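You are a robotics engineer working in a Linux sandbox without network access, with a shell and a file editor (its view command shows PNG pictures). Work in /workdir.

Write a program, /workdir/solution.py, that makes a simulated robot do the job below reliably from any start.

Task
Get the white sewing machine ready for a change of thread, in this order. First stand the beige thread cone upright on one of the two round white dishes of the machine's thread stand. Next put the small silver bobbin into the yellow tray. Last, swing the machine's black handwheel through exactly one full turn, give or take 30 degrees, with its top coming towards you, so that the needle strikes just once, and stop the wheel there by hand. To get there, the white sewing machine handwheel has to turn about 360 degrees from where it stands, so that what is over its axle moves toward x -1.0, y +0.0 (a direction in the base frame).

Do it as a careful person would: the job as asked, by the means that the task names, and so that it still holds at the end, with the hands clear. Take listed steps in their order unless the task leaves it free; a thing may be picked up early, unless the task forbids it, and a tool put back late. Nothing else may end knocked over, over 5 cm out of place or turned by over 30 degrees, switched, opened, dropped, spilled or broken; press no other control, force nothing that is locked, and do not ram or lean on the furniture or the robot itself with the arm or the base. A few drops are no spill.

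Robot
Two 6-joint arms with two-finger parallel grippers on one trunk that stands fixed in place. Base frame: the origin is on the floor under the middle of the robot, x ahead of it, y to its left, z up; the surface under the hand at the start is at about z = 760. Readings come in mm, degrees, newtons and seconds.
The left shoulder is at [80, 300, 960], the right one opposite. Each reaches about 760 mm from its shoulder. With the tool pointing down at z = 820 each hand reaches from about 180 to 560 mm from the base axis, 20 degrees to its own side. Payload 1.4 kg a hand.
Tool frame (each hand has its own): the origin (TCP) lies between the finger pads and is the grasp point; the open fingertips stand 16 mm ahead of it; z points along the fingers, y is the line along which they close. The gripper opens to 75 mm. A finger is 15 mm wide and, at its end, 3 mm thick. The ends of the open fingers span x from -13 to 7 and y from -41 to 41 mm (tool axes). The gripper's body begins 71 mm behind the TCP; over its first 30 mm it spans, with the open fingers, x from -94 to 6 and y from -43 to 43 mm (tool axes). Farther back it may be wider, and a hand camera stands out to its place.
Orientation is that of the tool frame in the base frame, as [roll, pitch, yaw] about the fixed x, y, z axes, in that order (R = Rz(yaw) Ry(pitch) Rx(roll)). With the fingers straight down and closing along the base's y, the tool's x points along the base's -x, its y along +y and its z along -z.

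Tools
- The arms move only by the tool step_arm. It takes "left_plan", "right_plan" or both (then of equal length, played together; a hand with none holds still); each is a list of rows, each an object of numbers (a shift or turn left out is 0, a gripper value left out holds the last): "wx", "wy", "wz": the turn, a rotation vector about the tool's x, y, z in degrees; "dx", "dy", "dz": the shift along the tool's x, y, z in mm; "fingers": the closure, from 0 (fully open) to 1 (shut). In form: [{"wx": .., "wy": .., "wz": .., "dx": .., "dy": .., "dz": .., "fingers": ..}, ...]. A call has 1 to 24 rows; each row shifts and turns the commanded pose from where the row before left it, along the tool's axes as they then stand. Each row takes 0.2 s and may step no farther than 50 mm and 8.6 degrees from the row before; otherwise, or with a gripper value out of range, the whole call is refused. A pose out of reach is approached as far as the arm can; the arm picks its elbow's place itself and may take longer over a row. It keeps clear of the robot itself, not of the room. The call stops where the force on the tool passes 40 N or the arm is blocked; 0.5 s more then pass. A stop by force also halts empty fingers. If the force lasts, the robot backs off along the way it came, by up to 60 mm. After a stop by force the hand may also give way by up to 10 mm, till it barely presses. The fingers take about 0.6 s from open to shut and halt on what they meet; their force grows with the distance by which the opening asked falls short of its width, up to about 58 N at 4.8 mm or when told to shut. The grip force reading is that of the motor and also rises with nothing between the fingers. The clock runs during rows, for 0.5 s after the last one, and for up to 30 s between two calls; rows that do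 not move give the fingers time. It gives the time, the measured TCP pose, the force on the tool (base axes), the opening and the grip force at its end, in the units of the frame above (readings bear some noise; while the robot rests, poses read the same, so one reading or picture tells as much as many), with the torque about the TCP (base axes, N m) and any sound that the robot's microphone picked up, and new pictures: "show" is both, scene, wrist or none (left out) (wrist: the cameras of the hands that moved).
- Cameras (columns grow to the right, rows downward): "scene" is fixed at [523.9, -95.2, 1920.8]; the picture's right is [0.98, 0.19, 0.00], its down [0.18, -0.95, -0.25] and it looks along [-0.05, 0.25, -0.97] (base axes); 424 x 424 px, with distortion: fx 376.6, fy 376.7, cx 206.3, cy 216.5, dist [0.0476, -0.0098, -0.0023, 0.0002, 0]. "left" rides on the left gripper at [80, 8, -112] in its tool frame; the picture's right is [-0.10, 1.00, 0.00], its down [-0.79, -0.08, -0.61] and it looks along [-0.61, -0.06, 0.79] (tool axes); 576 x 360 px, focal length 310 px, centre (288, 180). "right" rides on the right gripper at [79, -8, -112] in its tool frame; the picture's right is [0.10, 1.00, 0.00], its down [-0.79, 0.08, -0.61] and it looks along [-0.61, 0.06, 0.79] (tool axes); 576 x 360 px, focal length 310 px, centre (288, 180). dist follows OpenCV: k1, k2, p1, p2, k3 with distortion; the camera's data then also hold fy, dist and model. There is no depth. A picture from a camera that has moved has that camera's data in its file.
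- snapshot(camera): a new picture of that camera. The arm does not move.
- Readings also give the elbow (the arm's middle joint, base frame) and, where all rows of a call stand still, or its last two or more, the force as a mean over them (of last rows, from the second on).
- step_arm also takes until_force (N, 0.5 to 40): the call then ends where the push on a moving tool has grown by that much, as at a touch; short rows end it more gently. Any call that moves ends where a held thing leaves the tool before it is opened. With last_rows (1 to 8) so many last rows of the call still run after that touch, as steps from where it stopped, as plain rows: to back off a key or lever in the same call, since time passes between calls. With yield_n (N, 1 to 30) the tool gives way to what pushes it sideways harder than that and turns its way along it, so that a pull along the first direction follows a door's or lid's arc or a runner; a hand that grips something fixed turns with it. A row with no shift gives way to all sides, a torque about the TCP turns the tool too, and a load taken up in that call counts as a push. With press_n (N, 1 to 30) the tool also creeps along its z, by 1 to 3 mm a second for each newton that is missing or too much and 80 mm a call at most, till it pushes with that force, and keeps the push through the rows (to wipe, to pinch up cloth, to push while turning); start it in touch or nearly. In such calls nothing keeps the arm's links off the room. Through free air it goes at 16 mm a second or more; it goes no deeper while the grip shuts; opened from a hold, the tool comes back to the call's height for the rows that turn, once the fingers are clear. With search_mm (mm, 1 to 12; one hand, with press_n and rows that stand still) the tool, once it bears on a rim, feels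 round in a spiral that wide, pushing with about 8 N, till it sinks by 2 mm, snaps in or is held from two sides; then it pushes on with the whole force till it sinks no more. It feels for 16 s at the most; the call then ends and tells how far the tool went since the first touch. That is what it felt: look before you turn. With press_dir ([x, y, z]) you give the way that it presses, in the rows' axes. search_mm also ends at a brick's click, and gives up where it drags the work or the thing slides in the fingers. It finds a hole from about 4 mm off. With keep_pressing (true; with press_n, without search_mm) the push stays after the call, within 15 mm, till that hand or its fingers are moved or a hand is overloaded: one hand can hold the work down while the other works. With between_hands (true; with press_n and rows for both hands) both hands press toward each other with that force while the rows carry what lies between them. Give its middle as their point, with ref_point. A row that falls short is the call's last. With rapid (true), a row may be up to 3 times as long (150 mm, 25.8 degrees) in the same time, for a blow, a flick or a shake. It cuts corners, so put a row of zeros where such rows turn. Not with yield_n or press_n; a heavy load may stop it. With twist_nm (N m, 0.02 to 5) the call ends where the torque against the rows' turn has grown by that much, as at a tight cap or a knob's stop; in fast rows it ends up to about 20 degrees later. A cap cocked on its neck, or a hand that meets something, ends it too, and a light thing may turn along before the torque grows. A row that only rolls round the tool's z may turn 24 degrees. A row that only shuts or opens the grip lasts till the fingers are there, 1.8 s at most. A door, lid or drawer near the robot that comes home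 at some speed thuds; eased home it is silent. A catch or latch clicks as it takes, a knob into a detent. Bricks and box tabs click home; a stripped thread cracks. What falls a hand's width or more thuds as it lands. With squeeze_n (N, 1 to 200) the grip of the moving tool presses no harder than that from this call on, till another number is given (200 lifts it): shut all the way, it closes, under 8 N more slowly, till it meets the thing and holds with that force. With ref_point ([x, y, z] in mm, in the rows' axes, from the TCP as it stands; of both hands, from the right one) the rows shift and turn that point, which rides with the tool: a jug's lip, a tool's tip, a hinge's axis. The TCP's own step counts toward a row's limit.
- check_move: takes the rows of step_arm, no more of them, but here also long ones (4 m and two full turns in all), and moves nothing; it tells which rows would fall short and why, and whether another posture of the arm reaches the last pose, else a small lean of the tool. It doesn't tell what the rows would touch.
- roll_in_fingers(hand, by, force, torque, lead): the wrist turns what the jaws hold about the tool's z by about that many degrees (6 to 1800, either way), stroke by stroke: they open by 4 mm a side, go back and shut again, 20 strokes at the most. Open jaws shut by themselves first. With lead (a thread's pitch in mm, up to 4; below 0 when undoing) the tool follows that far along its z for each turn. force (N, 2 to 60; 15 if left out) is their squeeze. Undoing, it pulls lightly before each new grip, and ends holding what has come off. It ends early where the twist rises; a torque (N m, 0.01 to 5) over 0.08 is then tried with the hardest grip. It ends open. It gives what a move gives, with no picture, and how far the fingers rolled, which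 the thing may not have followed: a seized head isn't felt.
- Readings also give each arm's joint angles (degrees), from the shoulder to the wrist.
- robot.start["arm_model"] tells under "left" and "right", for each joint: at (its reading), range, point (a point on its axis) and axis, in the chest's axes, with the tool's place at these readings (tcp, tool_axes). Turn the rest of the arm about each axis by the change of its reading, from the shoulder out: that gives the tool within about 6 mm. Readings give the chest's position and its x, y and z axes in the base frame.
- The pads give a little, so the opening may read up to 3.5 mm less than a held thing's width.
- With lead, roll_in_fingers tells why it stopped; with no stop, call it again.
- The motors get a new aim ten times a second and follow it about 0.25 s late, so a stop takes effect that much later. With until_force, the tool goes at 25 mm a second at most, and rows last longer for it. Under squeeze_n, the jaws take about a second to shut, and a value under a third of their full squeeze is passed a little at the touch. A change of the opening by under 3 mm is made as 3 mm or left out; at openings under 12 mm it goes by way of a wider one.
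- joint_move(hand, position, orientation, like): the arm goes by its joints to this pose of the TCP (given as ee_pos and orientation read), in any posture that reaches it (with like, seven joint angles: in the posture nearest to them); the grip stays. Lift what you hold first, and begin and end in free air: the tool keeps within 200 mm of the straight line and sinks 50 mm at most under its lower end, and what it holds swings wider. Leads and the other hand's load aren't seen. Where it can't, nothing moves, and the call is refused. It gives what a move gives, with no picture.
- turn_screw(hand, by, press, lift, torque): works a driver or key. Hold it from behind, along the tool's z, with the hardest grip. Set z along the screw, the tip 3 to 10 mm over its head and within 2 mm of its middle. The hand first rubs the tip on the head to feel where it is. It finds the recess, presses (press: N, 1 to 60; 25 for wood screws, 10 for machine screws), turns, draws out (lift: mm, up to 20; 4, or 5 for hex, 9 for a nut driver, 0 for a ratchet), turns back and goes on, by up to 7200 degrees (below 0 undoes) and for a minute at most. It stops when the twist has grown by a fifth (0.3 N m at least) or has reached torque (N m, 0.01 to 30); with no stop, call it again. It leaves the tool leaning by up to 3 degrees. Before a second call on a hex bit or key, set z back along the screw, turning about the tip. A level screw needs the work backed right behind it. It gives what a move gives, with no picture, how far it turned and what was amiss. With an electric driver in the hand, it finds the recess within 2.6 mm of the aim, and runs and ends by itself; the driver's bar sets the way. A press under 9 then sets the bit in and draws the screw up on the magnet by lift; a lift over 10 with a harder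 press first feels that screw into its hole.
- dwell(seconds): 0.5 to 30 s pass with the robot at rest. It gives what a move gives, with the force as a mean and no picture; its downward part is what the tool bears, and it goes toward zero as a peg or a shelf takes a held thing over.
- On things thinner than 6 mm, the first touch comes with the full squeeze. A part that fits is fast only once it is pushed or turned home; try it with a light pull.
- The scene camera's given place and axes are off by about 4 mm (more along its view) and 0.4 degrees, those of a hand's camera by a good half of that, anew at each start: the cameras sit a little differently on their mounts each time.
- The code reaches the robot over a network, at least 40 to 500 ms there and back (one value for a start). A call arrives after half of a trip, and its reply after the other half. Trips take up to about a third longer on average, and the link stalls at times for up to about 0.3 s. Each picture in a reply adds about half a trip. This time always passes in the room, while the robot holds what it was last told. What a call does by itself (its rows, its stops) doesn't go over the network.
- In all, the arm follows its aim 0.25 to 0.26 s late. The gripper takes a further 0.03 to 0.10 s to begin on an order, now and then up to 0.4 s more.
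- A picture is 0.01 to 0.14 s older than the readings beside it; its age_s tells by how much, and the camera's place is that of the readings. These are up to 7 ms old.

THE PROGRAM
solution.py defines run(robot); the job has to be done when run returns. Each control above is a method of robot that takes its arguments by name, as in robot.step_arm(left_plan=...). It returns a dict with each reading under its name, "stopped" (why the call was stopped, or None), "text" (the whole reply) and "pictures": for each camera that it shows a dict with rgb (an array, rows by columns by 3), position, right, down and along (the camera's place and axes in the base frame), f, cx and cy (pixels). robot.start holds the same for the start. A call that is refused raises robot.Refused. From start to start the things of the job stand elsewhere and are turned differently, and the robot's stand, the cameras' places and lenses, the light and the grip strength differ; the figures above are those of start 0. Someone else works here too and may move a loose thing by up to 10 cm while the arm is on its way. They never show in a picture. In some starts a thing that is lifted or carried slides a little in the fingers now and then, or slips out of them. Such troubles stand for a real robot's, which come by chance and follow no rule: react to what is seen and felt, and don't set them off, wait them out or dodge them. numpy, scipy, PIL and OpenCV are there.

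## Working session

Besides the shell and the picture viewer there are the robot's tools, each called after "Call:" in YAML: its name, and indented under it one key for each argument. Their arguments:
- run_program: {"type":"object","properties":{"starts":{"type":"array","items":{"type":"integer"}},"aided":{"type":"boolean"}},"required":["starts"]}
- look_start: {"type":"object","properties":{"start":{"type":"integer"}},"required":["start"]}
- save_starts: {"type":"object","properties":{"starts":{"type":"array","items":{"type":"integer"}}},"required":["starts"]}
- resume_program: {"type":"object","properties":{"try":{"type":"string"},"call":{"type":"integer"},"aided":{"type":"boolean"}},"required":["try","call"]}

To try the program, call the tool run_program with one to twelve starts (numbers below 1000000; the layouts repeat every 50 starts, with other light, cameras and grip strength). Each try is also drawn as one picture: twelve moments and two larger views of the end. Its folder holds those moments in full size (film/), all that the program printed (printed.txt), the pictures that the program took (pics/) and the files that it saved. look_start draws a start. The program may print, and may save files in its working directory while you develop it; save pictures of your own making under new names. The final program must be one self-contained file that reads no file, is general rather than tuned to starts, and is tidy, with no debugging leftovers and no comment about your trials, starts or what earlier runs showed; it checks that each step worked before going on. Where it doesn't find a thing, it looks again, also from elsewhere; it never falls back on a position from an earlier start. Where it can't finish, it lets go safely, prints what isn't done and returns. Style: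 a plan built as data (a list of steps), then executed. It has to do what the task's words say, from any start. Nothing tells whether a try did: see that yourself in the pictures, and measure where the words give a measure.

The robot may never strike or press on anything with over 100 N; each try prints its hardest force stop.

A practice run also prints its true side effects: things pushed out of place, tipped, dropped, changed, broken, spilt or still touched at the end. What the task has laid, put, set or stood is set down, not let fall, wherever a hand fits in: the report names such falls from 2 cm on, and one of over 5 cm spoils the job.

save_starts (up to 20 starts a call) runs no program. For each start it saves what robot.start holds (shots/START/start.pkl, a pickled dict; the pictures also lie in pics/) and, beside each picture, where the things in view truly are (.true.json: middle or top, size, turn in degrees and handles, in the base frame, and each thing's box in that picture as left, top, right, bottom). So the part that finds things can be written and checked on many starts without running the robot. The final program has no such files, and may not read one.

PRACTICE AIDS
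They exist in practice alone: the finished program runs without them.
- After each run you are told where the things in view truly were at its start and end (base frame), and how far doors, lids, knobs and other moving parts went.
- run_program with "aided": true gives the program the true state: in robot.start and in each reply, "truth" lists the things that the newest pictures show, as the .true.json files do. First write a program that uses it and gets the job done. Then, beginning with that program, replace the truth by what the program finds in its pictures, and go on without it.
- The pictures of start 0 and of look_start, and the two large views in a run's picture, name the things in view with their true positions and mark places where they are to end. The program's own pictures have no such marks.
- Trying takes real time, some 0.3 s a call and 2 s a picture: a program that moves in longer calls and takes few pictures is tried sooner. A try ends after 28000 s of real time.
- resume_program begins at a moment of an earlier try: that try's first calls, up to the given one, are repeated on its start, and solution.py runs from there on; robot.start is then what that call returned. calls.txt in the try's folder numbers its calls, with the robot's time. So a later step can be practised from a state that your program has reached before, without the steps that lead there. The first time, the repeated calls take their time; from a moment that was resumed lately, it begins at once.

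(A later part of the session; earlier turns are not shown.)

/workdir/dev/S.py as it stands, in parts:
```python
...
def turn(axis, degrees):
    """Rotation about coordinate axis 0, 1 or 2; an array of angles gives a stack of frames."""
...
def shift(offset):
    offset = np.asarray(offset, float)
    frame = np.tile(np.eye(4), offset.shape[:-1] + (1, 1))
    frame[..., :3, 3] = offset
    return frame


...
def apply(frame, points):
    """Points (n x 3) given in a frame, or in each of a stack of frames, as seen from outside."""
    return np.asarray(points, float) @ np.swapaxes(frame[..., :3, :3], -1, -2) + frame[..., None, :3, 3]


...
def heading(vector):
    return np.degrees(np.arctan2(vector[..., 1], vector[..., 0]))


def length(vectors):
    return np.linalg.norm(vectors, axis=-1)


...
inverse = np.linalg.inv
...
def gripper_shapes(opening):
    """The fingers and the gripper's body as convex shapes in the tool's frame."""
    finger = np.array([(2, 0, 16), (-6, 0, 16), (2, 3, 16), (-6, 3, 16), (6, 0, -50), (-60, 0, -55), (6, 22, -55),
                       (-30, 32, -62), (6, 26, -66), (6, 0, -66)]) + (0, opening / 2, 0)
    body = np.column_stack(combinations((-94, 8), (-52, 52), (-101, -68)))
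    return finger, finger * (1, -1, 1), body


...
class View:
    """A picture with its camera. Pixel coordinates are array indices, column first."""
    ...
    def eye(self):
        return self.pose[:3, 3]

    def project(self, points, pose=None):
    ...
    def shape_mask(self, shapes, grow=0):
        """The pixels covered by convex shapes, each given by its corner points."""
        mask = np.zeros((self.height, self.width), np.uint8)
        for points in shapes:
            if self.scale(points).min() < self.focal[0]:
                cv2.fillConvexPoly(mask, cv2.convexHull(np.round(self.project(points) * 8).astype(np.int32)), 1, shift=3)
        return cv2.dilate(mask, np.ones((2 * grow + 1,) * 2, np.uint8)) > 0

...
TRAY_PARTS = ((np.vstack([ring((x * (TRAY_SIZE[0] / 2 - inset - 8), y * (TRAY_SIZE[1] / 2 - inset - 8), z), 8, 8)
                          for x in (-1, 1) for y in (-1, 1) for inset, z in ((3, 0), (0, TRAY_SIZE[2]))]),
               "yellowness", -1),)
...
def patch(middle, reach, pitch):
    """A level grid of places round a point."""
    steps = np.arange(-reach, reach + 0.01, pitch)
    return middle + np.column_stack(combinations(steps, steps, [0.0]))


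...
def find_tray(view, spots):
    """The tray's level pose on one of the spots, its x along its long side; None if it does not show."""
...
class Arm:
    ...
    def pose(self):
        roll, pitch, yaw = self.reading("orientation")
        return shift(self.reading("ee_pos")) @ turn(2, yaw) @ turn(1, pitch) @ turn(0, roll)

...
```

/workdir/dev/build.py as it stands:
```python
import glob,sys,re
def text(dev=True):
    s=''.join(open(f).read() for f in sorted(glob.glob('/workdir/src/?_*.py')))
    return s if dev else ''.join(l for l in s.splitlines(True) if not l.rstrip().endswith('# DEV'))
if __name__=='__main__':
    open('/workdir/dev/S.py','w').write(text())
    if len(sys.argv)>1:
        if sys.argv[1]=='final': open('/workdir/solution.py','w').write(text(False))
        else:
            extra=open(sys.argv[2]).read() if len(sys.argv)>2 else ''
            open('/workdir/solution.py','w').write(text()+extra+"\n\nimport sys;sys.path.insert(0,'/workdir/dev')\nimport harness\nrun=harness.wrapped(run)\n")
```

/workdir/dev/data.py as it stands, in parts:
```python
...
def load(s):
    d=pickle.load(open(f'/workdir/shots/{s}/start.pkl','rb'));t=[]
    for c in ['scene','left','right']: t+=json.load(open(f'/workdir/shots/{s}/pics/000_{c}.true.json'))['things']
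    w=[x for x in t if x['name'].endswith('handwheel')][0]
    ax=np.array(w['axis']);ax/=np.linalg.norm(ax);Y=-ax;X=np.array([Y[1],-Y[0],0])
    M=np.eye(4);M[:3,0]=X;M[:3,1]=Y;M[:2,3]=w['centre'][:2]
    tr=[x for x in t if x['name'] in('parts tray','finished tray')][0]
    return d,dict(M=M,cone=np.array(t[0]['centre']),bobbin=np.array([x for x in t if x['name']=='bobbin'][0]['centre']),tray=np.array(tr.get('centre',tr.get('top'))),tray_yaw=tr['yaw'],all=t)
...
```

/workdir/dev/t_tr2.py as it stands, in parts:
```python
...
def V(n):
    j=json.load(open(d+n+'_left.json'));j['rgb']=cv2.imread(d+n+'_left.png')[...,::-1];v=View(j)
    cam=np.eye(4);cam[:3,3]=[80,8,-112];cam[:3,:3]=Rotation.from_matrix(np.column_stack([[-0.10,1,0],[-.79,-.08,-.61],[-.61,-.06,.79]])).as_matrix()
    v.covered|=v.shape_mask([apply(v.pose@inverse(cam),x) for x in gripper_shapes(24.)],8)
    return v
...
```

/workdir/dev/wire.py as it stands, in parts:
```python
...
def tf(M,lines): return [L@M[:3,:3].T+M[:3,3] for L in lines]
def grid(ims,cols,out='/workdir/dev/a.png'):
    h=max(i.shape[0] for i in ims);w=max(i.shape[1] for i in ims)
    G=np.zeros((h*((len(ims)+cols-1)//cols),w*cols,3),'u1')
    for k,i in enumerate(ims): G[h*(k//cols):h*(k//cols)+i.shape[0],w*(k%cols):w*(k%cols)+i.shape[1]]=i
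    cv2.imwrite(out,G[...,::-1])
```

Call:
run_program:
  starts: [1158,1188,1195,1175,1191,1172,1174,1150,1190,1152,1154,1155]

```text
start 1158: the program ran to its end; ended at 249 s after 150 calls; force stops 0; side effects: none; picture: runs/044_start1158/film.png
truly, at the start (base frame, mm): thread cone middle [636.0, -85.0, 853.0], turned -117.0 degrees; white sewing machine thread stand top [739.0, -343.0, 966.0], turned -135.0 degrees; bobbin middle [542.0, -103.0, 785.0], turned -1.0 degrees; finished tray top [630.0, 168.0, 783.0], turned -152.0 degrees; white sewing machine handwheel middle [697.0, -60.0, 1005.0], turned to -0.0 degrees (shut 0.0, open 360.0); thread cone middle [290.0, -247.0, 845.0], turned 132.0 degrees; seam tape roll middle [403.0, -375.0, 766.0], turned 45.0 degrees; oil can middle [283.0, -425.0, 853.0], turned 85.0 degrees; thread cone middle [495.0, -495.0, 833.0], turned -18.0 degrees; cross screwdriver middle [569.0, -449.0, 772.0], turned 135.0 degrees; thread cone middle [396.0, -566.0, 833.0], turned 136.0 degrees; parts tray middle [630.0, 168.0, 789.0], turned -152.0 degrees; white sewing machine table power switch middle [456.0, 67.0, 685.0], turned to 0.0 degrees (shut 0.0, open 90.0); notepad middle [127.0, -467.0, 764.0], turned 55.0 degrees; thread cone middle [615.0, -615.0, 845.0], turned 172.0 degrees; white sewing machine reverse lever middle [711.0, 64.0, 855.0], turned to 0.0 degrees (shut 0.0, open 30.0)
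truly, at the end (base frame, mm): thread cone middle [689.0, -408.0, 1039.0], turned -150.0 degrees; white sewing machine thread stand top [739.0, -343.0, 966.0], turned -135.0 degrees; bobbin middle [632.0, 172.0, 789.0], turned -18.0 degrees; finished tray top [630.0, 165.0, 783.0], turned -152.0 degrees; white sewing machine handwheel middle [697.0, -60.0, 1005.0], turned to 363.6 degrees (shut 0.0, open 360.0); thread cone middle [290.0, -247.0, 845.0], turned 132.0 degrees; oil can middle [283.0, -425.0, 853.0], turned 85.0 degrees; seam tape roll middle [403.0, -375.0, 766.0], turned 45.0 degrees; notepad middle [127.0, -467.0, 764.0], turned 55.0 degrees; thread cone middle [396.0, -566.0, 833.0], turned 136.0 degrees; thread cone middle [495.0, -495.0, 833.0], turned -18.0 degrees; cross screwdriver middle [569.0, -449.0, 772.0], turned 135.0 degrees; tape measure middle [290.0, -700.0, 793.0], turned 75.0 degrees
truly, parts that move: white sewing machine handwheel turns from 0 (shut) to 360 (open) degrees: -0 at the start, -0 to 363.6 on the way, 363.6 at the end; white sewing machine table power switch turns from 0 (shut) to 90 (open) degrees: 0 at the start, 0 to 0 on the way, 0 at the end; white sewing machine reverse lever turns from 0 (shut) to 30 (open) degrees: 0 at the start, 0 to 0 on the way, 0 at the end; white sewing machine stitch dial turns from 0 (shut) to 180 (open) degrees: 90 at the start, 90 to 90 on the way, 90 at the end; white sewing machine bobbin cover slides from 0 (shut) to 70 (open) mm: 0 at the start, 0 to 0 on the way, 0 at the end
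lay the bobbin in the tray: the tray is not where it seemed to be
Done.

start 1188: the program ran to its end; ended at 206 s after 134 calls; force stops 0; side effects: none; picture: runs/044_start1188/film.png
truly, at the start (base frame, mm): thread cone middle [654.0, -227.0, 853.0], turned -39.0 degrees; white sewing machine thread stand top [739.0, -343.0, 966.0], turned -135.0 degrees; bobbin middle [549.0, -125.0, 785.0], turned -59.0 degrees; finished tray top [519.0, 6.0, 783.0], turned 44.0 degrees; white sewing machine handwheel middle [697.0, -60.0, 1005.0], turned to -0.0 degrees (shut 0.0, open 360.0); thread cone middle [290.0, -247.0, 845.0], turned 132.0 degrees; seam tape roll middle [403.0, -375.0, 766.0], turned 45.0 degrees; oil can middle [283.0, -425.0, 853.0], turned 85.0 degrees; thread cone middle [495.0, -495.0, 833.0], turned -18.0 degrees; cross screwdriver middle [569.0, -449.0, 772.0], turned 135.0 degrees; thread cone middle [396.0, -566.0, 833.0], turned 136.0 degrees; white sewing machine table power switch middle [456.0, 67.0, 685.0], turned to 0.0 degrees (shut 0.0, open 90.0); parts tray middle [519.0, 6.0, 789.0], turned 44.0 degrees; notepad middle [127.0, -467.0, 764.0], turned 55.0 degrees; thread cone middle [615.0, -615.0, 845.0], turned 172.0 degrees; white sewing machine reverse lever middle [711.0, 64.0, 855.0], turned to 0.0 degrees (shut 0.0, open 30.0)
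truly, at the end (base frame, mm): thread cone middle [677.0, -397.0, 1039.0], turned -30.0 degrees; white sewing machine thread stand top [739.0, -343.0, 966.0], turned -135.0 degrees; bobbin middle [526.0, 13.0, 789.0], turned -88.0 degrees; finished tray top [520.0, 6.0, 783.0], turned 44.0 degrees; white sewing machine handwheel middle [697.0, -60.0, 1005.0], turned to 356.6 degrees (shut 0.0, open 360.0); thread cone middle [290.0, -247.0, 845.0], turned 132.0 degrees; oil can middle [283.0, -425.0, 853.0], turned 85.0 degrees; seam tape roll middle [403.0, -375.0, 766.0], turned 45.0 degrees; notepad middle [127.0, -467.0, 764.0], turned 55.0 degrees; thread cone middle [396.0, -566.0, 833.0], turned 136.0 degrees; thread cone middle [495.0, -495.0, 833.0], turned -18.0 degrees; cross screwdriver middle [569.0, -449.0, 772.0], turned 135.0 degrees; tape measure middle [290.0, -700.0, 793.0], turned 75.0 degrees
truly, parts that move: white sewing machine handwheel turns from 0 (shut) to 360 (open) degrees: -0 at the start, -0 to 356.6 on the way, 356.6 at the end; white sewing machine table power switch turns from 0 (shut) to 90 (open) degrees: 0 at the start, 0 to 0 on the way, 0 at the end; white sewing machine reverse lever turns from 0 (shut) to 30 (open) degrees: 0 at the start, 0 to 0 on the way, 0 at the end; white sewing machine stitch dial turns from 0 (shut) to 180 (open) degrees: 90 at the start, 90 to 90 on the way, 90 at the end; white sewing machine bobbin cover slides from 0 (shut) to 70 (open) mm: 0 at the start, 0 to 0 on the way, 0 at the end
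Done.

start 1195: the program ran to its end; ended at 258 s after 135 calls; force stops 0; side effects: none; picture: runs/044_start1195/film.png
truly, at the start (base frame, mm): thread cone middle [721.0, -180.0, 853.0], turned -177.0 degrees; white sewing machine thread stand top [739.0, -343.0, 966.0], turned -135.0 degrees; bobbin middle [494.0, -43.0, 785.0], turned 41.0 degrees; finished tray top [653.0, 175.0, 783.0], turned 64.0 degrees; white sewing machine handwheel middle [697.0, -60.0, 1005.0], turned to -0.0 degrees (shut 0.0, open 360.0); thread cone middle [290.0, -247.0, 845.0], turned 132.0 degrees; seam tape roll middle [403.0, -375.0, 766.0], turned 45.0 degrees; oil can middle [283.0, -425.0, 853.0], turned 85.0 degrees; thread cone middle [495.0, -495.0, 833.0], turned -18.0 degrees; cross screwdriver middle [569.0, -449.0, 772.0], turned 135.0 degrees; parts tray middle [653.0, 175.0, 789.0], turned 64.0 degrees; white sewing machine table power switch middle [456.0, 67.0, 685.0], turned to 0.0 degrees (shut 0.0, open 90.0); thread cone middle [615.0, -615.0, 845.0], turned 172.0 degrees; white sewing machine reverse lever middle [711.0, 64.0, 855.0], turned to 0.0 degrees (shut 0.0, open 30.0); white sewing machine stitch dial middle [707.0, 50.0, 930.0], turned to 90.0 degrees (shut 0.0, open 180.0)
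truly, at the end (base frame, mm): thread cone middle [687.0, -405.0, 1039.0], turned 163.0 degrees; white sewing machine thread stand top [739.0, -343.0, 966.0], turned -135.0 degrees; bobbin middle [660.0, 178.0, 789.0], turned 50.0 degrees; finished tray top [653.0, 175.0, 783.0], turned 64.0 degrees; white sewing machine handwheel middle [697.0, -60.0, 1005.0], turned to 362.4 degrees (shut 0.0, open 360.0); thread cone middle [290.0, -247.0, 845.0], turned 132.0 degrees; oil can middle [283.0, -425.0, 853.0], turned 85.0 degrees; seam tape roll middle [403.0, -375.0, 766.0], turned 45.0 degrees; notepad middle [127.0, -467.0, 764.0], turned 55.0 degrees; thread cone middle [396.0, -566.0, 833.0], turned 136.0 degrees; thread cone middle [495.0, -495.0, 833.0], turned -18.0 degrees; cross screwdriver middle [569.0, -449.0, 772.0], turned 135.0 degrees; tape measure middle [290.0, -700.0, 793.0], turned 75.0 degrees
truly, parts that move: white sewing machine handwheel turns from 0 (shut) to 360 (open) degrees: -0 at the start, -0 to 362.4 on the way, 362.4 at the end; white sewing machine table power switch turns from 0 (shut) to 90 (open) degrees: 0 at the start, 0 to 0 on the way, 0 at the end; white sewing machine reverse lever turns from 0 (shut) to 30 (open) degrees: 0 at the start, 0 to 0 on the way, 0 at the end; white sewing machine stitch dial turns from 0 (shut) to 180 (open) degrees: 90 at the start, 90 to 90 on the way, 90 at the end; white sewing machine foot lifter turns from 0 (shut) to 60 (open) degrees: -0 at the start, -0 to -0 on the way, -0 at the end; white sewing machine bobbin cover slides from 0 (shut) to 70 (open) mm: 0 at the start, 0 to 0 on the way, 0 at the end; white sewing machine presser foot slides from 0 (shut) to 18 (open) mm: -0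 at the start, -0 to -0 on the way, -0 at the end
Done.

start 1175: the program ran to its end; ended at 328 s after 181 calls; force stops 0; side effects: none; picture: runs/044_start1175/film.png
truly, at the start (base frame, mm): thread cone middle [644.0, 57.0, 853.0], turned -119.0 degrees; white sewing machine thread stand top [765.0, 80.0, 966.0], turned -90.0 degrees; bobbin middle [423.0, 80.0, 785.0], turned -4.0 degrees; finished tray top [328.0, 281.0, 783.0], turned 72.0 degrees; white sewing machine handwheel middle [535.0, 251.0, 1005.0], turned to -0.0 degrees (shut 0.0, open 360.0); parts tray middle [328.0, 281.0, 789.0], turned 72.0 degrees; oil can middle [500.0, -300.0, 853.0], turned 130.0 degrees; thread cone middle [380.0, -170.0, 845.0], turned 177.0 degrees; white sewing machine reverse lever middle [457.0, 348.0, 855.0], turned to 0.0 degrees (shut 0.0, open 30.0); white sewing machine stitch dial middle [465.0, 335.0, 930.0], turned to 90.0 degrees (shut 0.0, open 180.0); notepad middle [420.0, -440.0, 764.0], turned 100.0 degrees; seam tape roll middle [550.0, -180.0, 766.0], turned 90.0 degrees; white sewing machine table power switch middle [275.0, 170.0, 685.0], turned to 0.0 degrees (shut 0.0, open 90.0); thread cone middle [680.0, -320.0, 833.0], turned -179.0 degrees; thread cone middle [700.0, -200.0, 833.0], turned 27.0 degrees; white sewing machine bobbin cover middle [535.0, 553.0, 799.0], slid to 0.0 (shut 0.0, open 70.0)
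truly, at the end (base frame, mm): thread cone middle [770.0, 168.0, 1039.0], turned -105.0 degrees; white sewing machine thread stand top [765.0, 80.0, 966.0], turned -90.0 degrees; bobbin middle [321.0, 288.0, 789.0], turned -48.0 degrees; finished tray top [328.0, 281.0, 783.0], turned 72.0 degrees; white sewing machine handwheel middle [535.0, 251.0, 1005.0], turned to 368.4 degrees (shut 0.0, open 360.0); white sewing machine stitch dial middle [465.0, 335.0, 930.0], turned to 90.0 degrees (shut 0.0, open 180.0); thread cone middle [380.0, -170.0, 845.0], turned 177.0 degrees; white sewing machine reverse lever middle [457.0, 348.0, 855.0], turned to 0.0 degrees (shut 0.0, open 30.0); parts tray middle [328.0, 281.0, 789.0], turned 72.0 degrees; oil can middle [500.0, -300.0, 853.0], turned 130.0 degrees; notepad middle [420.0, -440.0, 764.0], turned 100.0 degrees; white sewing machine foot lifter middle [496.0, 715.0, 912.0], turned to -0.0 degrees (shut 0.0, open 60.0); seam tape roll middle [550.0, -180.0, 766.0], turned 90.0 degrees; white sewing machine table power switch middle [275.0, 170.0, 685.0], turned to 0.0 degrees (shut 0.0, open 90.0)
truly, parts that move: white sewing machine handwheel turns from 0 (shut) to 360 (open) degrees: -0 at the start, -0 to 368.4 on the way, 368.4 at the end; white sewing machine reverse lever turns from 0 (shut) to 30 (open) degrees: 0 at the start, 0 to 0 on the way, 0 at the end; white sewing machine stitch dial turns from 0 (shut) to 180 (open) degrees: 90 at the start, 90 to 90 on the way, 90 at the end; white sewing machine table power switch turns from 0 (shut) to 90 (open) degrees: 0 at the start, 0 to 0 on the way, 0 at the end; white sewing machine bobbin cover slides from 0 (shut) to 70 (open) mm: 0 at the start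, 0 to 0 on the way, 0 at the end; white sewing machine foot lifter turns from 0 (shut) to 60 (open) degrees: -0 at the start, -0 to -0 on the way, -0 at the end
pick up the thread cone: stopped in row 5 (left hand): the held thing left the tool; the commanded pose is now the measured one
pick up the bobbin: the bobbin is not where it seemed to be
Done.

start 1191: the program ran to its end; ended at 249 s after 151 calls; force stops 0; side effects: none; picture: runs/044_start1191/film.png
truly, at the start (base frame, mm): thread cone middle [552.0, 174.0, 853.0], turned -117.0 degrees; white sewing machine thread stand top [765.0, 80.0, 966.0], turned -90.0 degrees; bobbin middle [326.0, 7.0, 785.0], turned 143.0 degrees; finished tray top [377.0, 186.0, 783.0], turned 12.0 degrees; white sewing machine handwheel middle [535.0, 251.0, 1005.0], turned to -0.0 degrees (shut 0.0, open 360.0); oil can middle [500.0, -300.0, 853.0], turned 130.0 degrees; thread cone middle [380.0, -170.0, 845.0], turned 177.0 degrees; white sewing machine reverse lever middle [457.0, 348.0, 855.0], turned to 0.0 degrees (shut 0.0, open 30.0); parts tray middle [377.0, 186.0, 789.0], turned 12.0 degrees; white sewing machine stitch dial middle [465.0, 335.0, 930.0], turned to 90.0 degrees (shut 0.0, open 180.0); notepad middle [420.0, -440.0, 764.0], turned 100.0 degrees; seam tape roll middle [550.0, -180.0, 766.0], turned 90.0 degrees; white sewing machine table power switch middle [275.0, 170.0, 685.0], turned to 0.0 degrees (shut 0.0, open 90.0); thread cone middle [680.0, -320.0, 833.0], turned -179.0 degrees; thread cone middle [700.0, -200.0, 833.0], turned 27.0 degrees; white sewing machine bobbin cover middle [535.0, 553.0, 799.0], slid to 0.0 (shut 0.0, open 70.0)
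truly, at the end (base frame, mm): thread cone middle [769.0, 161.0, 1039.0], turned -157.0 degrees; white sewing machine thread stand top [765.0, 80.0, 966.0], turned -90.0 degrees; bobbin middle [367.0, 195.0, 789.0], turned 125.0 degrees; finished tray top [372.0, 184.0, 783.0], turned 12.0 degrees; white sewing machine handwheel middle [535.0, 251.0, 1005.0], turned to 360.3 degrees (shut 0.0, open 360.0); white sewing machine stitch dial middle [465.0, 335.0, 930.0], turned to 90.0 degrees (shut 0.0, open 180.0); thread cone middle [380.0, -170.0, 845.0], turned 177.0 degrees; white sewing machine reverse lever middle [457.0, 348.0, 855.0], turned to 0.0 degrees (shut 0.0, open 30.0); oil can middle [500.0, -300.0, 853.0], turned 130.0 degrees; notepad middle [420.0, -440.0, 764.0], turned 100.0 degrees; parts tray middle [372.0, 184.0, 789.0], turned 12.0 degrees; white sewing machine foot lifter middle [496.0, 715.0, 912.0], turned to -0.0 degrees (shut 0.0, open 60.0); seam tape roll middle [550.0, -180.0, 766.0], turned 90.0 degrees; white sewing machine table power switch middle [275.0, 170.0, 685.0], turned to 0.0 degrees (shut 0.0, open 90.0)
truly, parts that move: white sewing machine handwheel turns from 0 (shut) to 360 (open) degrees: -0 at the start, -0 to 360.3 on the way, 360.3 at the end; white sewing machine reverse lever turns from 0 (shut) to 30 (open) degrees: 0 at the start, 0 to 0 on the way, 0 at the end; white sewing machine stitch dial turns from 0 (shut) to 180 (open) degrees: 90 at the start, 90 to 90 on the way, 90 at the end; white sewing machine table power switch turns from 0 (shut) to 90 (open) degrees: 0 at the start, 0 to 0 on the way, 0 at the end; white sewing machine bobbin cover slides from 0 (shut) to 70 (open) mm: 0 at the start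, 0 to 0 on the way, 0 at the end; white sewing machine foot lifter turns from 0 (shut) to 60 (open) degrees: -0 at the start, -0 to -0 on the way, -0 at the end
Done.

start 1172: the program ran to its end; ended at 241 s after 178 calls; force stops 0; side effects: none; picture: runs/044_start1172/film.png
truly, at the start (base frame, mm): thread cone middle [562.0, 156.0, 853.0], turned 107.0 degrees; white sewing machine thread stand top [765.0, 180.0, 966.0], turned -90.0 degrees; bobbin middle [377.0, 136.0, 785.0], turned 162.0 degrees; finished tray top [330.0, 457.0, 783.0], turned -83.0 degrees; white sewing machine handwheel middle [535.0, 351.0, 1005.0], turned to -0.0 degrees (shut 0.0, open 360.0); notepad middle [420.0, -340.0, 764.0], turned 100.0 degrees; oil can middle [500.0, -200.0, 853.0], turned 130.0 degrees; white sewing machine reverse lever middle [457.0, 448.0, 855.0], turned to 0.0 degrees (shut 0.0, open 30.0); parts tray middle [330.0, 457.0, 789.0], turned -83.0 degrees; thread cone middle [380.0, -70.0, 845.0], turned 177.0 degrees; seam tape roll middle [550.0, -80.0, 766.0], turned 90.0 degrees; thread cone middle [680.0, -220.0, 833.0], turned -179.0 degrees; tape measure middle [700.0, -390.0, 793.0], turned 120.0 degrees; thread cone middle [700.0, -100.0, 833.0], turned 27.0 degrees; white sewing machine bobbin cover middle [535.0, 653.0, 799.0], slid to 0.0 (shut 0.0, open 70.0); cardboard core middle [560.0, -580.0, 660.0], turned 90.0 degrees
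truly, at the end (base frame, mm): thread cone middle [761.0, 259.0, 1039.0], turned 126.0 degrees; white sewing machine thread stand top [765.0, 180.0, 966.0], turned -90.0 degrees; bobbin middle [341.0, 455.0, 789.0], turned -129.0 degrees; finished tray top [335.0, 451.0, 783.0], turned -83.0 degrees; white sewing machine handwheel middle [535.0, 351.0, 1005.0], turned to 355.2 degrees (shut 0.0, open 360.0); white sewing machine stitch dial middle [465.0, 435.0, 930.0], turned to 90.0 degrees (shut 0.0, open 180.0); parts tray middle [335.0, 451.0, 789.0], turned -83.0 degrees; notepad middle [420.0, -340.0, 764.0], turned 100.0 degrees; oil can middle [500.0, -200.0, 853.0], turned 130.0 degrees; thread cone middle [380.0, -70.0, 845.0], turned 177.0 degrees
truly, parts that move: white sewing machine handwheel turns from 0 (shut) to 360 (open) degrees: -0 at the start, -0 to 355.2 on the way, 355.2 at the end; white sewing machine reverse lever turns from 0 (shut) to 30 (open) degrees: 0 at the start, 0 to 0 on the way, 0 at the end; white sewing machine bobbin cover slides from 0 (shut) to 70 (open) mm: 0 at the start, 0 to 0 on the way, 0 at the end; white sewing machine presser foot slides from 0 (shut) to 18 (open) mm: -0 at the start, -0 to -0 on the way, -0 at the end; white sewing machine stitch dial turns from 0 (shut) to 180 (open) degrees: 90 at the start, 90 to 90 on the way, 90 at the end
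Done.

start 1174: the program ran to its end; ended at 192 s after 128 calls; force stops 0; side effects: none; picture: runs/044_start1174/film.png
truly, at the start (base frame, mm): thread cone middle [593.0, 286.0, 853.0], turned -20.0 degrees; white sewing machine thread stand top [765.0, 180.0, 966.0], turned -90.0 degrees; bobbin middle [367.0, 158.0, 785.0], turned 22.0 degrees; finished tray top [349.0, 364.0, 783.0], turned -76.0 degrees; white sewing machine handwheel middle [535.0, 351.0, 1005.0], turned to -0.0 degrees (shut 0.0, open 360.0); notepad middle [420.0, -340.0, 764.0], turned 100.0 degrees; parts tray middle [349.0, 364.0, 789.0], turned -76.0 degrees; white sewing machine stitch dial middle [465.0, 435.0, 930.0], turned to 90.0 degrees (shut 0.0, open 180.0); white sewing machine reverse lever middle [457.0, 448.0, 855.0], turned to 0.0 degrees (shut 0.0, open 30.0); oil can middle [500.0, -200.0, 853.0], turned 130.0 degrees; thread cone middle [380.0, -70.0, 845.0], turned 177.0 degrees; seam tape roll middle [550.0, -80.0, 766.0], turned 90.0 degrees; thread cone middle [680.0, -220.0, 833.0], turned -179.0 degrees; tape measure middle [700.0, -390.0, 793.0], turned 120.0 degrees; thread cone middle [700.0, -100.0, 833.0], turned 27.0 degrees; cardboard core middle [560.0, -580.0, 660.0], turned 90.0 degrees
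truly, at the end (base frame, mm): thread cone middle [764.0, 262.0, 1039.0], turned -79.0 degrees; white sewing machine thread stand top [765.0, 180.0, 966.0], turned -90.0 degrees; bobbin middle [366.0, 359.0, 789.0], turned 59.0 degrees; finished tray top [356.0, 357.0, 783.0], turned -76.0 degrees; white sewing machine handwheel middle [535.0, 351.0, 1005.0], turned to 348.5 degrees (shut 0.0, open 360.0); white sewing machine stitch dial middle [465.0, 435.0, 930.0], turned to 90.0 degrees (shut 0.0, open 180.0); parts tray middle [356.0, 357.0, 789.0], turned -76.0 degrees; white sewing machine reverse lever middle [457.0, 448.0, 855.0], turned to 0.0 degrees (shut 0.0, open 30.0); notepad middle [420.0, -340.0, 764.0], turned 100.0 degrees; oil can middle [500.0, -200.0, 853.0], turned 130.0 degrees; thread cone middle [380.0, -70.0, 845.0], turned 177.0 degrees
truly, parts that move: white sewing machine handwheel turns from 0 (shut) to 360 (open) degrees: -0 at the start, -0.1 to 348.8 on the way, 348.5 at the end; white sewing machine stitch dial turns from 0 (shut) to 180 (open) degrees: 90 at the start, 90 to 90 on the way, 90 at the end; white sewing machine reverse lever turns from 0 (shut) to 30 (open) degrees: 0 at the start, 0 to 0 on the way, 0 at the end; white sewing machine bobbin cover slides from 0 (shut) to 70 (open) mm: 0 at the start, 0 to 0 on the way, 0 at the end; white sewing machine presser foot slides from 0 (shut) to 18 (open) mm: -0 at the start, -0 to -0 on the way, -0 at the end
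Done.

start 1150: the program ran to its end; ended at 233 s after 133 calls; force stops 0; side effects: none; picture: runs/044_start1150/film.png
truly, at the start (base frame, mm): thread cone middle [620.0, 99.0, 853.0], turned -20.0 degrees; white sewing machine thread stand top [765.0, 180.0, 966.0], turned -90.0 degrees; bobbin middle [325.0, 120.0, 785.0], turned 125.0 degrees; finished tray top [356.0, 254.0, 783.0], turned 63.0 degrees; white sewing machine handwheel middle [535.0, 351.0, 1005.0], turned to -0.0 degrees (shut 0.0, open 360.0); parts tray middle [356.0, 254.0, 789.0], turned 63.0 degrees; notepad middle [420.0, -340.0, 764.0], turned 100.0 degrees; white sewing machine stitch dial middle [465.0, 435.0, 930.0], turned to 90.0 degrees (shut 0.0, open 180.0); white sewing machine reverse lever middle [457.0, 448.0, 855.0], turned to 0.0 degrees (shut 0.0, open 30.0); oil can middle [500.0, -200.0, 853.0], turned 130.0 degrees; thread cone middle [380.0, -70.0, 845.0], turned 177.0 degrees; seam tape roll middle [550.0, -80.0, 766.0], turned 90.0 degrees; thread cone middle [680.0, -220.0, 833.0], turned -179.0 degrees; thread cone middle [700.0, -100.0, 833.0], turned 27.0 degrees; cardboard core middle [560.0, -580.0, 660.0], turned 90.0 degrees; needle box middle [820.0, -290.0, 855.0], turned 104.0 degrees
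truly, at the end (base frame, mm): thread cone middle [776.0, 262.0, 1039.0], turned 1.0 degrees; white sewing machine thread stand top [765.0, 180.0, 966.0], turned -90.0 degrees; bobbin middle [358.0, 250.0, 789.0], turned 172.0 degrees; finished tray top [356.0, 254.0, 783.0], turned 63.0 degrees; white sewing machine handwheel middle [535.0, 351.0, 1005.0], turned to 358.6 degrees (shut 0.0, open 360.0); white sewing machine stitch dial middle [465.0, 435.0, 930.0], turned to 90.0 degrees (shut 0.0, open 180.0); parts tray middle [356.0, 254.0, 789.0], turned 63.0 degrees; white sewing machine reverse lever middle [457.0, 448.0, 855.0], turned to 0.0 degrees (shut 0.0, open 30.0); notepad middle [420.0, -340.0, 764.0], turned 100.0 degrees; oil can middle [500.0, -200.0, 853.0], turned 130.0 degrees; thread cone middle [380.0, -70.0, 845.0], turned 177.0 degrees
truly, parts that move: white sewing machine handwheel turns from 0 (shut) to 360 (open) degrees: -0 at the start, -0.3 to 358.6 on the way, 358.6 at the end; white sewing machine stitch dial turns from 0 (shut) to 180 (open) degrees: 90 at the start, 90 to 90 on the way, 90 at the end; white sewing machine reverse lever turns from 0 (shut) to 30 (open) degrees: 0 at the start, 0 to 0 on the way, 0 at the end
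Done.

start 1190: the program ran to its end; ended at 211 s after 151 calls; force stops 0; side effects: none; picture: runs/044_start1190/film.png
truly, at the start (base frame, mm): thread cone middle [492.0, -194.0, 853.0], turned 97.0 degrees; white sewing machine thread stand top [765.0, -220.0, 966.0], turned -90.0 degrees; bobbin middle [366.0, -245.0, 785.0], turned 103.0 degrees; finished tray top [336.0, 5.0, 783.0], turned -84.0 degrees; white sewing machine handwheel middle [535.0, -49.0, 1005.0], turned to -0.0 degrees (shut 0.0, open 360.0); thread cone middle [380.0, -470.0, 845.0], turned 177.0 degrees; white sewing machine bobbin cover middle [535.0, 253.0, 799.0], slid to 0.0 (shut 0.0, open 70.0); white sewing machine presser foot middle [543.0, 360.0, 831.0], slid to -0.0 (shut 0.0, open 18.0); seam tape roll middle [550.0, -480.0, 766.0], turned 90.0 degrees; white sewing machine reverse lever middle [457.0, 48.0, 855.0], turned to 0.0 degrees (shut 0.0, open 30.0); oil can middle [500.0, -600.0, 853.0], turned 130.0 degrees; parts tray middle [336.0, 5.0, 789.0], turned -84.0 degrees; thread cone middle [700.0, -500.0, 833.0], turned 27.0 degrees; cross screwdriver middle [720.0, -415.0, 772.0], turned -180.0 degrees; thread cone middle [680.0, -620.0, 833.0], turned -179.0 degrees
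truly, at the end (base frame, mm): thread cone middle [768.0, -307.0, 1039.0], turned 137.0 degrees; white sewing machine thread stand top [765.0, -220.0, 966.0], turned -90.0 degrees; bobbin middle [353.0, 16.0, 789.0], turned -157.0 degrees; finished tray top [343.0, 7.0, 783.0], turned -85.0 degrees; white sewing machine handwheel middle [535.0, -49.0, 1005.0], turned to 359.7 degrees (shut 0.0, open 360.0); thread cone middle [380.0, -470.0, 845.0], turned 177.0 degrees; white sewing machine presser foot middle [543.0, 360.0, 831.0], slid to -0.0 (shut 0.0, open 18.0); white sewing machine bobbin cover middle [535.0, 253.0, 799.0], slid to 0.0 (shut 0.0, open 70.0); white sewing machine reverse lever middle [457.0, 48.0, 855.0], turned to 0.0 degrees (shut 0.0, open 30.0); oil can middle [500.0, -600.0, 853.0], turned 130.0 degrees; parts tray middle [343.0, 7.0, 789.0], turned -85.0 degrees; seam tape roll middle [550.0, -480.0, 766.0], turned 90.0 degrees
truly, parts that move: white sewing machine handwheel turns from 0 (shut) to 360 (open) degrees: -0 at the start, -0 to 359.7 on the way, 359.7 at the end; white sewing machine bobbin cover slides from 0 (shut) to 70 (open) mm: 0 at the start, 0 to 0 on the way, 0 at the end; white sewing machine presser foot slides from 0 (shut) to 18 (open) mm: -0 at the start, -0 to -0 on the way, -0 at the end; white sewing machine reverse lever turns from 0 (shut) to 30 (open) degrees: 0 at the start, 0 to 0 on the way, 0 at the end; white sewing machine foot lifter turns from 0 (shut) to 60 (open) degrees: -0 at the start, -0 to -0 on the way, -0 at the end; white sewing machine stitch dial turns from 0 (shut) to 180 (open) degrees: 90 at the start, 90 to 90 on the way, 90 at the end
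pick up the bobbin: the bobbin is not where it seemed to be
Done.

start 1152: the program ran to its end; ended at 226 s after 150 calls; force stops 0; side effects: none; picture: runs/044_start1152/film.png
truly, at the start (base frame, mm): thread cone middle [430.0, -60.0, 853.0], turned -173.0 degrees; white sewing machine thread stand top [715.0, -70.0, 966.0], turned -90.0 degrees; bobbin middle [335.0, -99.0, 785.0], turned 130.0 degrees; finished tray top [290.0, 73.0, 783.0], turned 104.0 degrees; white sewing machine handwheel middle [485.0, 101.0, 1005.0], turned to -0.0 degrees (shut 0.0, open 360.0); thread cone middle [330.0, -320.0, 845.0], turned 177.0 degrees; oil can middle [450.0, -450.0, 853.0], turned 130.0 degrees; seam tape roll middle [500.0, -330.0, 766.0], turned 90.0 degrees; white sewing machine bobbin cover middle [485.0, 403.0, 799.0], slid to 0.0 (shut 0.0, open 70.0); white sewing machine reverse lever middle [407.0, 198.0, 855.0], turned to 0.0 degrees (shut 0.0, open 30.0); white sewing machine stitch dial middle [415.0, 185.0, 930.0], turned to 90.0 degrees (shut 0.0, open 180.0); white sewing machine foot lifter middle [446.0, 565.0, 912.0], turned to -0.0 degrees (shut 0.0, open 60.0); thread cone middle [650.0, -350.0, 833.0], turned 27.0 degrees; thread cone middle [630.0, -470.0, 833.0], turned -179.0 degrees; cross screwdriver middle [670.0, -265.0, 772.0], turned -180.0 degrees; notepad middle [370.0, -590.0, 764.0], turned 100.0 degrees
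truly, at the end (base frame, mm): thread cone middle [717.0, -152.0, 1039.0], turned -163.0 degrees; white sewing machine thread stand top [715.0, -70.0, 966.0], turned -90.0 degrees; bobbin middle [283.0, 72.0, 789.0], turned 120.0 degrees; finished tray top [289.0, 75.0, 783.0], turned 103.0 degrees; white sewing machine handwheel middle [485.0, 101.0, 1005.0], turned to 359.7 degrees (shut 0.0, open 360.0); thread cone middle [330.0, -320.0, 845.0], turned 177.0 degrees; oil can middle [450.0, -450.0, 853.0], turned 130.0 degrees; white sewing machine foot lifter middle [446.0, 565.0, 912.0], turned to -0.0 degrees (shut 0.0, open 60.0); seam tape roll middle [500.0, -330.0, 766.0], turned 90.0 degrees; notepad middle [370.0, -590.0, 764.0], turned 100.0 degrees; white sewing machine presser foot middle [493.0, 510.0, 831.0], slid to -0.0 (shut 0.0, open 18.0); white sewing machine stitch dial middle [415.0, 185.0, 930.0], turned to 90.0 degrees (shut 0.0, open 180.0); white sewing machine bobbin cover middle [485.0, 403.0, 799.0], slid to 0.0 (shut 0.0, open 70.0); white sewing machine reverse lever middle [407.0, 198.0, 855.0], turned to 0.0 degrees (shut 0.0, open 30.0); thread cone middle [650.0, -350.0, 833.0], turned 27.0 degrees; thread cone middle [630.0, -470.0, 833.0], turned -179.0 degrees
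truly, parts that move: white sewing machine handwheel turns from 0 (shut) to 360 (open) degrees: -0 at the start, -0 to 359.7 on the way, 359.7 at the end; white sewing machine bobbin cover slides from 0 (shut) to 70 (open) mm: 0 at the start, 0 to 0 on the way, 0 at the end; white sewing machine reverse lever turns from 0 (shut) to 30 (open) degrees: 0 at the start, 0 to 0 on the way, 0 at the end; white sewing machine stitch dial turns from 0 (shut) to 180 (open) degrees: 90 at the start, 90 to 90 on the way, 90 at the end; white sewing machine foot lifter turns from 0 (shut) to 60 (open) degrees: -0 at the start, -0 to -0 on the way, -0 at the end; white sewing machine presser foot slides from 0 (shut) to 18 (open) mm: -0 at the start, -0 to -0 on the way, -0 at the end; white sewing machine table power switch turns from 0 (shut) to 90 (open) degrees: 0 at the start, 0 to 0 on the way, 0 at the end
Done.

start 1154: the program ran to its end; ended at 257 s after 133 calls; force stops 0; side effects: none; picture: runs/044_start1154/film.png
truly, at the start (base frame, mm): thread cone middle [587.0, -164.0, 853.0], turned 12.0 degrees; white sewing machine thread stand top [765.0, -120.0, 966.0], turned -90.0 degrees; bobbin middle [414.0, -47.0, 785.0], turned -147.0 degrees; finished tray top [329.0, 151.0, 783.0], turned -78.0 degrees; white sewing machine handwheel middle [535.0, 51.0, 1005.0], turned to -0.0 degrees (shut 0.0, open 360.0); thread cone middle [380.0, -370.0, 845.0], turned 177.0 degrees; seam tape roll middle [550.0, -380.0, 766.0], turned 90.0 degrees; parts tray middle [329.0, 151.0, 789.0], turned -78.0 degrees; oil can middle [500.0, -500.0, 853.0], turned 130.0 degrees; white sewing machine reverse lever middle [457.0, 148.0, 855.0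], turned to 0.0 degrees (shut 0.0, open 30.0); thread cone middle [700.0, -400.0, 833.0], turned 27.0 degrees; white sewing machine stitch dial middle [465.0, 135.0, 930.0], turned to 90.0 degrees (shut 0.0, open 180.0); white sewing machine bobbin cover middle [535.0, 353.0, 799.0], slid to 0.0 (shut 0.0, open 70.0); cross screwdriver middle [720.0, -315.0, 772.0], turned -180.0 degrees; thread cone middle [680.0, -520.0, 833.0], turned -179.0 degrees; notepad middle [420.0, -640.0, 764.0], turned 100.0 degrees
truly, at the end (base frame, mm): thread cone middle [774.0, -208.0, 1039.0], turned 22.0 degrees; white sewing machine thread stand top [765.0, -120.0, 966.0], turned -90.0 degrees; bobbin middle [325.0, 154.0, 789.0], turned -115.0 degrees; finished tray top [329.0, 150.0, 783.0], turned -78.0 degrees; white sewing machine handwheel middle [535.0, 51.0, 1005.0], turned to 367.5 degrees (shut 0.0, open 360.0); thread cone middle [380.0, -370.0, 845.0], turned 177.0 degrees; oil can middle [500.0, -500.0, 853.0], turned 130.0 degrees; parts tray middle [329.0, 150.0, 789.0], turned -78.0 degrees; seam tape roll middle [550.0, -380.0, 766.0], turned 90.0 degrees; white sewing machine stitch dial middle [465.0, 135.0, 930.0], turned to 90.0 degrees (shut 0.0, open 180.0); white sewing machine bobbin cover middle [535.0, 353.0, 799.0], slid to 0.0 (shut 0.0, open 70.0); white sewing machine reverse lever middle [457.0, 148.0, 855.0], turned to 0.0 degrees (shut 0.0, open 30.0); notepad middle [420.0, -640.0, 764.0], turned 100.0 degrees
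truly, parts that move: white sewing machine handwheel turns from 0 (shut) to 360 (open) degrees: -0 at the start, -0 to 367.5 on the way, 367.5 at the end; white sewing machine reverse lever turns from 0 (shut) to 30 (open) degrees: 0 at the start, 0 to 0 on the way, 0 at the end; white sewing machine stitch dial turns from 0 (shut) to 180 (open) degrees: 90 at the start, 90 to 90 on the way, 90 at the end; white sewing machine bobbin cover slides from 0 (shut) to 70 (open) mm: 0 at the start, 0 to 0 on the way, 0 at the end; white sewing machine table power switch turns from 0 (shut) to 90 (open) degrees: 0 at the start, 0 to 0 on the way, 0 at the end
Done.

start 1155: the program ran to its end; ended at 208 s after 137 calls; force stops 0; side effects: none; picture: runs/044_start1155/film.png
truly, at the start (base frame, mm): thread cone middle [574.0, -66.0, 853.0], turned 26.0 degrees; white sewing machine thread stand top [715.0, -70.0, 966.0], turned -90.0 degrees; bobbin middle [425.0, 9.0, 785.0], turned -89.0 degrees; finished tray top [265.0, 192.0, 783.0], turned -91.0 degrees; white sewing machine handwheel middle [485.0, 101.0, 1005.0], turned to -0.0 degrees (shut 0.0, open 360.0); thread cone middle [330.0, -320.0, 845.0], turned 177.0 degrees; oil can middle [450.0, -450.0, 853.0], turned 130.0 degrees; seam tape roll middle [500.0, -330.0, 766.0], turned 90.0 degrees; parts tray middle [265.0, 192.0, 789.0], turned -91.0 degrees; white sewing machine reverse lever middle [407.0, 198.0, 855.0], turned to 0.0 degrees (shut 0.0, open 30.0); white sewing machine bobbin cover middle [485.0, 403.0, 799.0], slid to 0.0 (shut 0.0, open 70.0); white sewing machine stitch dial middle [415.0, 185.0, 930.0], turned to 90.0 degrees (shut 0.0, open 180.0);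 thread cone middle [650.0, -350.0, 833.0], turned 27.0 degrees; thread cone middle [630.0, -470.0, 833.0], turned -179.0 degrees; cross screwdriver middle [670.0, -265.0, 772.0], turned -180.0 degrees; notepad middle [370.0, -590.0, 764.0], turned 100.0 degrees
truly, at the end (base frame, mm): thread cone middle [720.0, -150.0, 1039.0], turned 23.0 degrees; white sewing machine thread stand top [715.0, -70.0, 966.0], turned -90.0 degrees; bobbin middle [277.0, 196.0, 789.0], turned -80.0 degrees; finished tray top [269.0, 199.0, 783.0], turned -91.0 degrees; white sewing machine handwheel middle [485.0, 101.0, 1005.0], turned to 361.3 degrees (shut 0.0, open 360.0); thread cone middle [330.0, -320.0, 845.0], turned 177.0 degrees; parts tray middle [269.0, 199.0, 789.0], turned -91.0 degrees; oil can middle [450.0, -450.0, 853.0], turned 130.0 degrees; seam tape roll middle [500.0, -330.0, 766.0], turned 90.0 degrees; notepad middle [370.0, -590.0, 764.0], turned 100.0 degrees; thread cone middle [650.0, -350.0, 833.0], turned 27.0 degrees; thread cone middle [630.0, -470.0, 833.0], turned -179.0 degrees
truly, parts that move: white sewing machine handwheel turns from 0 (shut) to 360 (open) degrees: -0 at the start, -0 to 361.3 on the way, 361.3 at the end; white sewing machine reverse lever turns from 0 (shut) to 30 (open) degrees: 0 at the start, 0 to 0 on the way, 0 at the end; white sewing machine bobbin cover slides from 0 (shut) to 70 (open) mm: 0 at the start, 0 to 0 on the way, 0 at the end; white sewing machine stitch dial turns from 0 (shut) to 180 (open) degrees: 90 at the start, 90 to 90 on the way, 90 at the end; white sewing machine table power switch turns from 0 (shut) to 90 (open) degrees: 0 at the start, 0 to 0 on the way, 0 at the end
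Done.
```

```bash
cd /workdir && cmp solution.py dev/final_044.py && cmp solution.py runs/044_start1158/solution.py && echo same && grep -c "DEV\|harness\|truth" solution.py; ls runs/044_start1158/pics | grep png | tr '\n' ' '; echo; for s in runs/044_*; do echo $s $(cat $s/printed.txt | tr '\n' '|'); done
```

```text
same
0
000_left.png 000_right.png 000_scene.png 001_scene.png 006_scene.png 010_scene.png 013_right.png 016_right.png 019_right.png 024_right.png 029_right.png 034_right.png 048_right.png 050_scene.png 054_left.png 059_left.png 068_left.png 074_left.png 078_left.png 083_scene.png 084_scene.png 087_left.png 092_left.png 107_left.png 110_scene.png 114_right.png 117_right.png 120_right.png 123_right.png 125_right.png 128_right.png 130_right.png 132_right.png 134_right.png 137_right.png 139_right.png 141_right.png 143_right.png 146_right.png 148_right.png 150_right.png 152_right.png 155_right.png 157_right.png 159_right.png 161_right.png 163_right.png 165_right.png 168_right.png 170_right.png 176_right.png 179_scene.png 
runs/044_start1150 Done.|
runs/044_start1152 Done.|
runs/044_start1154 Done.|
runs/044_start1155 Done.|
runs/044_start1158 lay the bobbin in the tray: the tray is not where it seemed to be|Done.|
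runs/044_start1172 Done.|
runs/044_start1174 Done.|
runs/044_start1175 pick up the thread cone: stopped in row 5 (left hand): the held thing left the tool; the commanded pose is now the measured one|pick up the bobbin: the bobbin is not where it seemed to be|Done.|
runs/044_start1188 Done.|
runs/044_start1190 pick up the bobbin: the bobbin is not where it seemed to be|Done.|
runs/044_start1191 Done.|
runs/044_start1195 Done.|
```

View /workdir/runs/044_start1175/film.png

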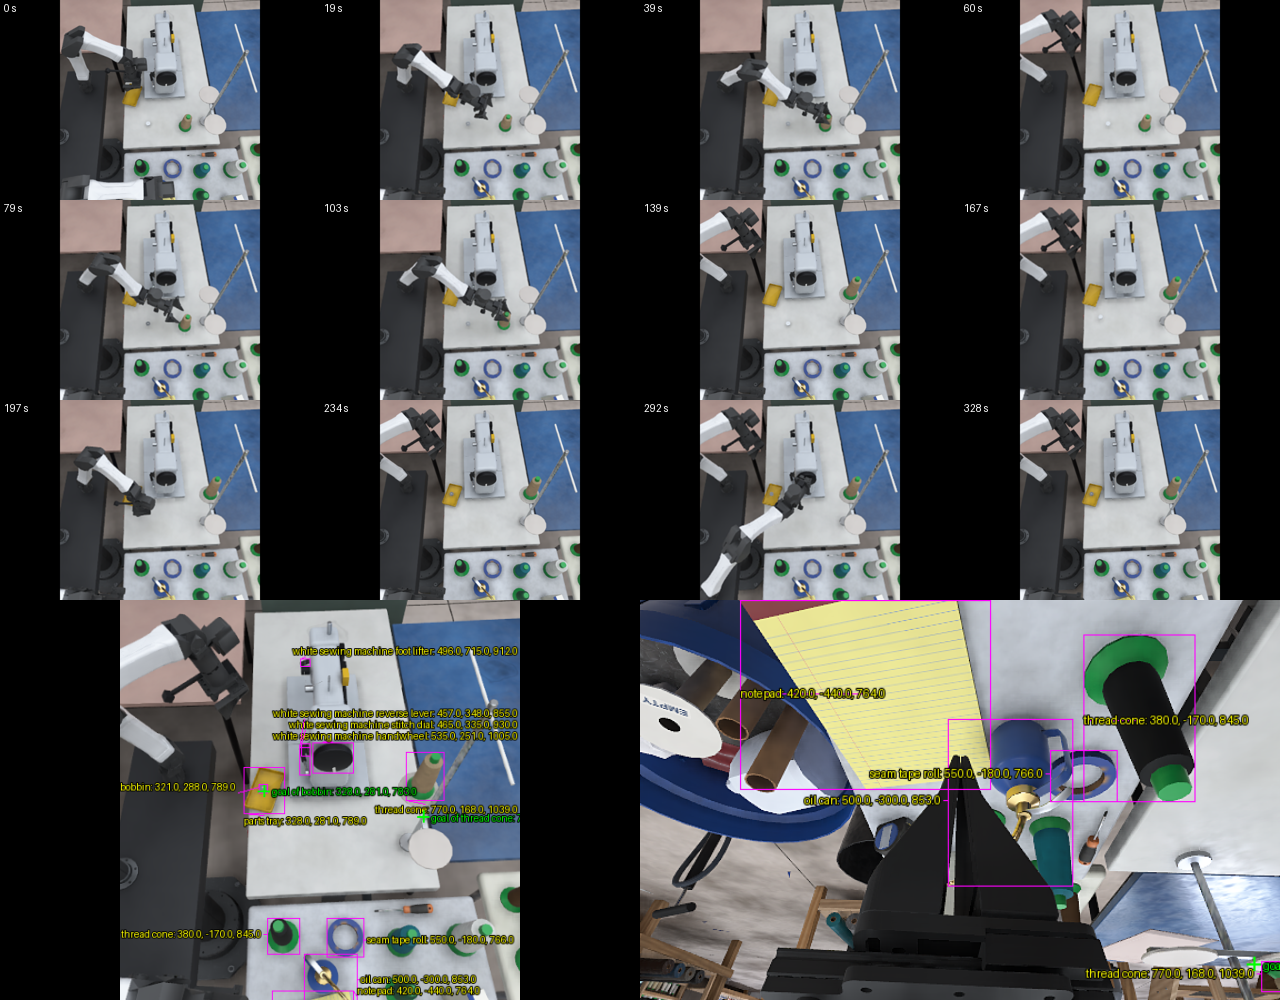

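```bash
cd /workdir && python dev/build.py && cat > dev/t_1158.py <<'EOF'
import sys,json,numpy as np,cv2
sys.path.insert(0,'/workdir/dev')
from S import *
np.set_printoptions(precision=1,suppress=True,linewidth=170)
d='/workdir/runs/044_start1158/pics/'
def V(n):
    j=json.load(open(d+n+'_left.json'));j['rgb']=cv2.imread(d+n+'_left.png')[...,::-1];v=View(j)
    cam=np.eye(4);cam[:3,3]=[80,8,-112];cam[:3,:3]=Rotation.from_matrix(np.column_stack([[-0.10,1,0],[-.79,-.08,-.61],[-.61,-.06,.79]])).as_matrix()
    v.covered|=v.shape_mask([apply(v.pose@inverse(cam),x) for x in gripper_shapes(24.)],8)
    return v
ims=[]
def draw(n,v,s):
    im=np.ascontiguousarray(v.rgb.astype('u1')[...,::-1])
    if s is not None: cv2.polylines(im,[cv2.convexHull(v.project(apply(s,TRAY_PARTS[0][0])).astype(np.int32))],True,(0,0,255),1)
    cv2.putText(im,n,(5,20),0,0.7,(255,255,255),2);ims.append(cv2.resize(im,None,fx=.8,fy=.8))
for a,b in (('074','078'),('087','092')):
  for k in range(4):
    g=np.random.default_rng(k).uniform(-3,3,3)*(1,1,0.3)*(k>0)
    tray=shift([630,168,780]+g)@turn(2,28)
    s=find_tray(V(a),patch(tray[:3,3],120,6.0));t=find_tray(V(b),patch(s[:3,3],18,6.0))
    print(a,s[:3,3],round(heading(s[:3,0]),1),None if t is None else (t[:3,3],round(heading(t[:3,0]),1),length(apply(t-s,[(-60,0,0),(60,0,0)]))))
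    if k==0: draw(a,V(a),s);draw(b,V(b),t)
cv2.imwrite('/workdir/dev/a.png',np.vstack([np.hstack(ims[:2]),np.hstack(ims[2:])]))
EOF
python dev/t_1158.py
```

```text
074 [628.7 173.4 768.5] 28.0 (array([631.1, 168.8, 770. ]), np.float64(27.6), array([5.1, 5.9]))
074 [628.7 173.4 768.5] 28.1 (array([631.1, 168.8, 770. ]), np.float64(27.6), array([5. , 5.9]))
074 [628.7 173.4 768.5] 28.1 (array([631.1, 168.8, 770. ]), np.float64(27.6), array([5.1, 5.9]))
074 [628.7 173.4 768.5] 28.0 (array([631.1, 168.8, 770. ]), np.float64(27.6), array([5.1, 5.9]))
087 [628.9 172.5 768.8] 28.2 (array([630.8, 168.8, 769.9]), np.float64(27.8), array([3.9, 4.7]))
087 [628.9 172.5 768.8] 28.2 (array([630.8, 168.8, 769.9]), np.float64(27.8), array([3.9, 4.7]))
087 [628.9 172.5 768.8] 28.2 (array([630.8, 168.8, 769.9]), np.float64(27.8), array([4. , 4.7]))
087 [628.9 172.5 768.8] 28.2 (array([630.8, 168.8, 769.9]), np.float64(27.8), array([4. , 4.8]))
```

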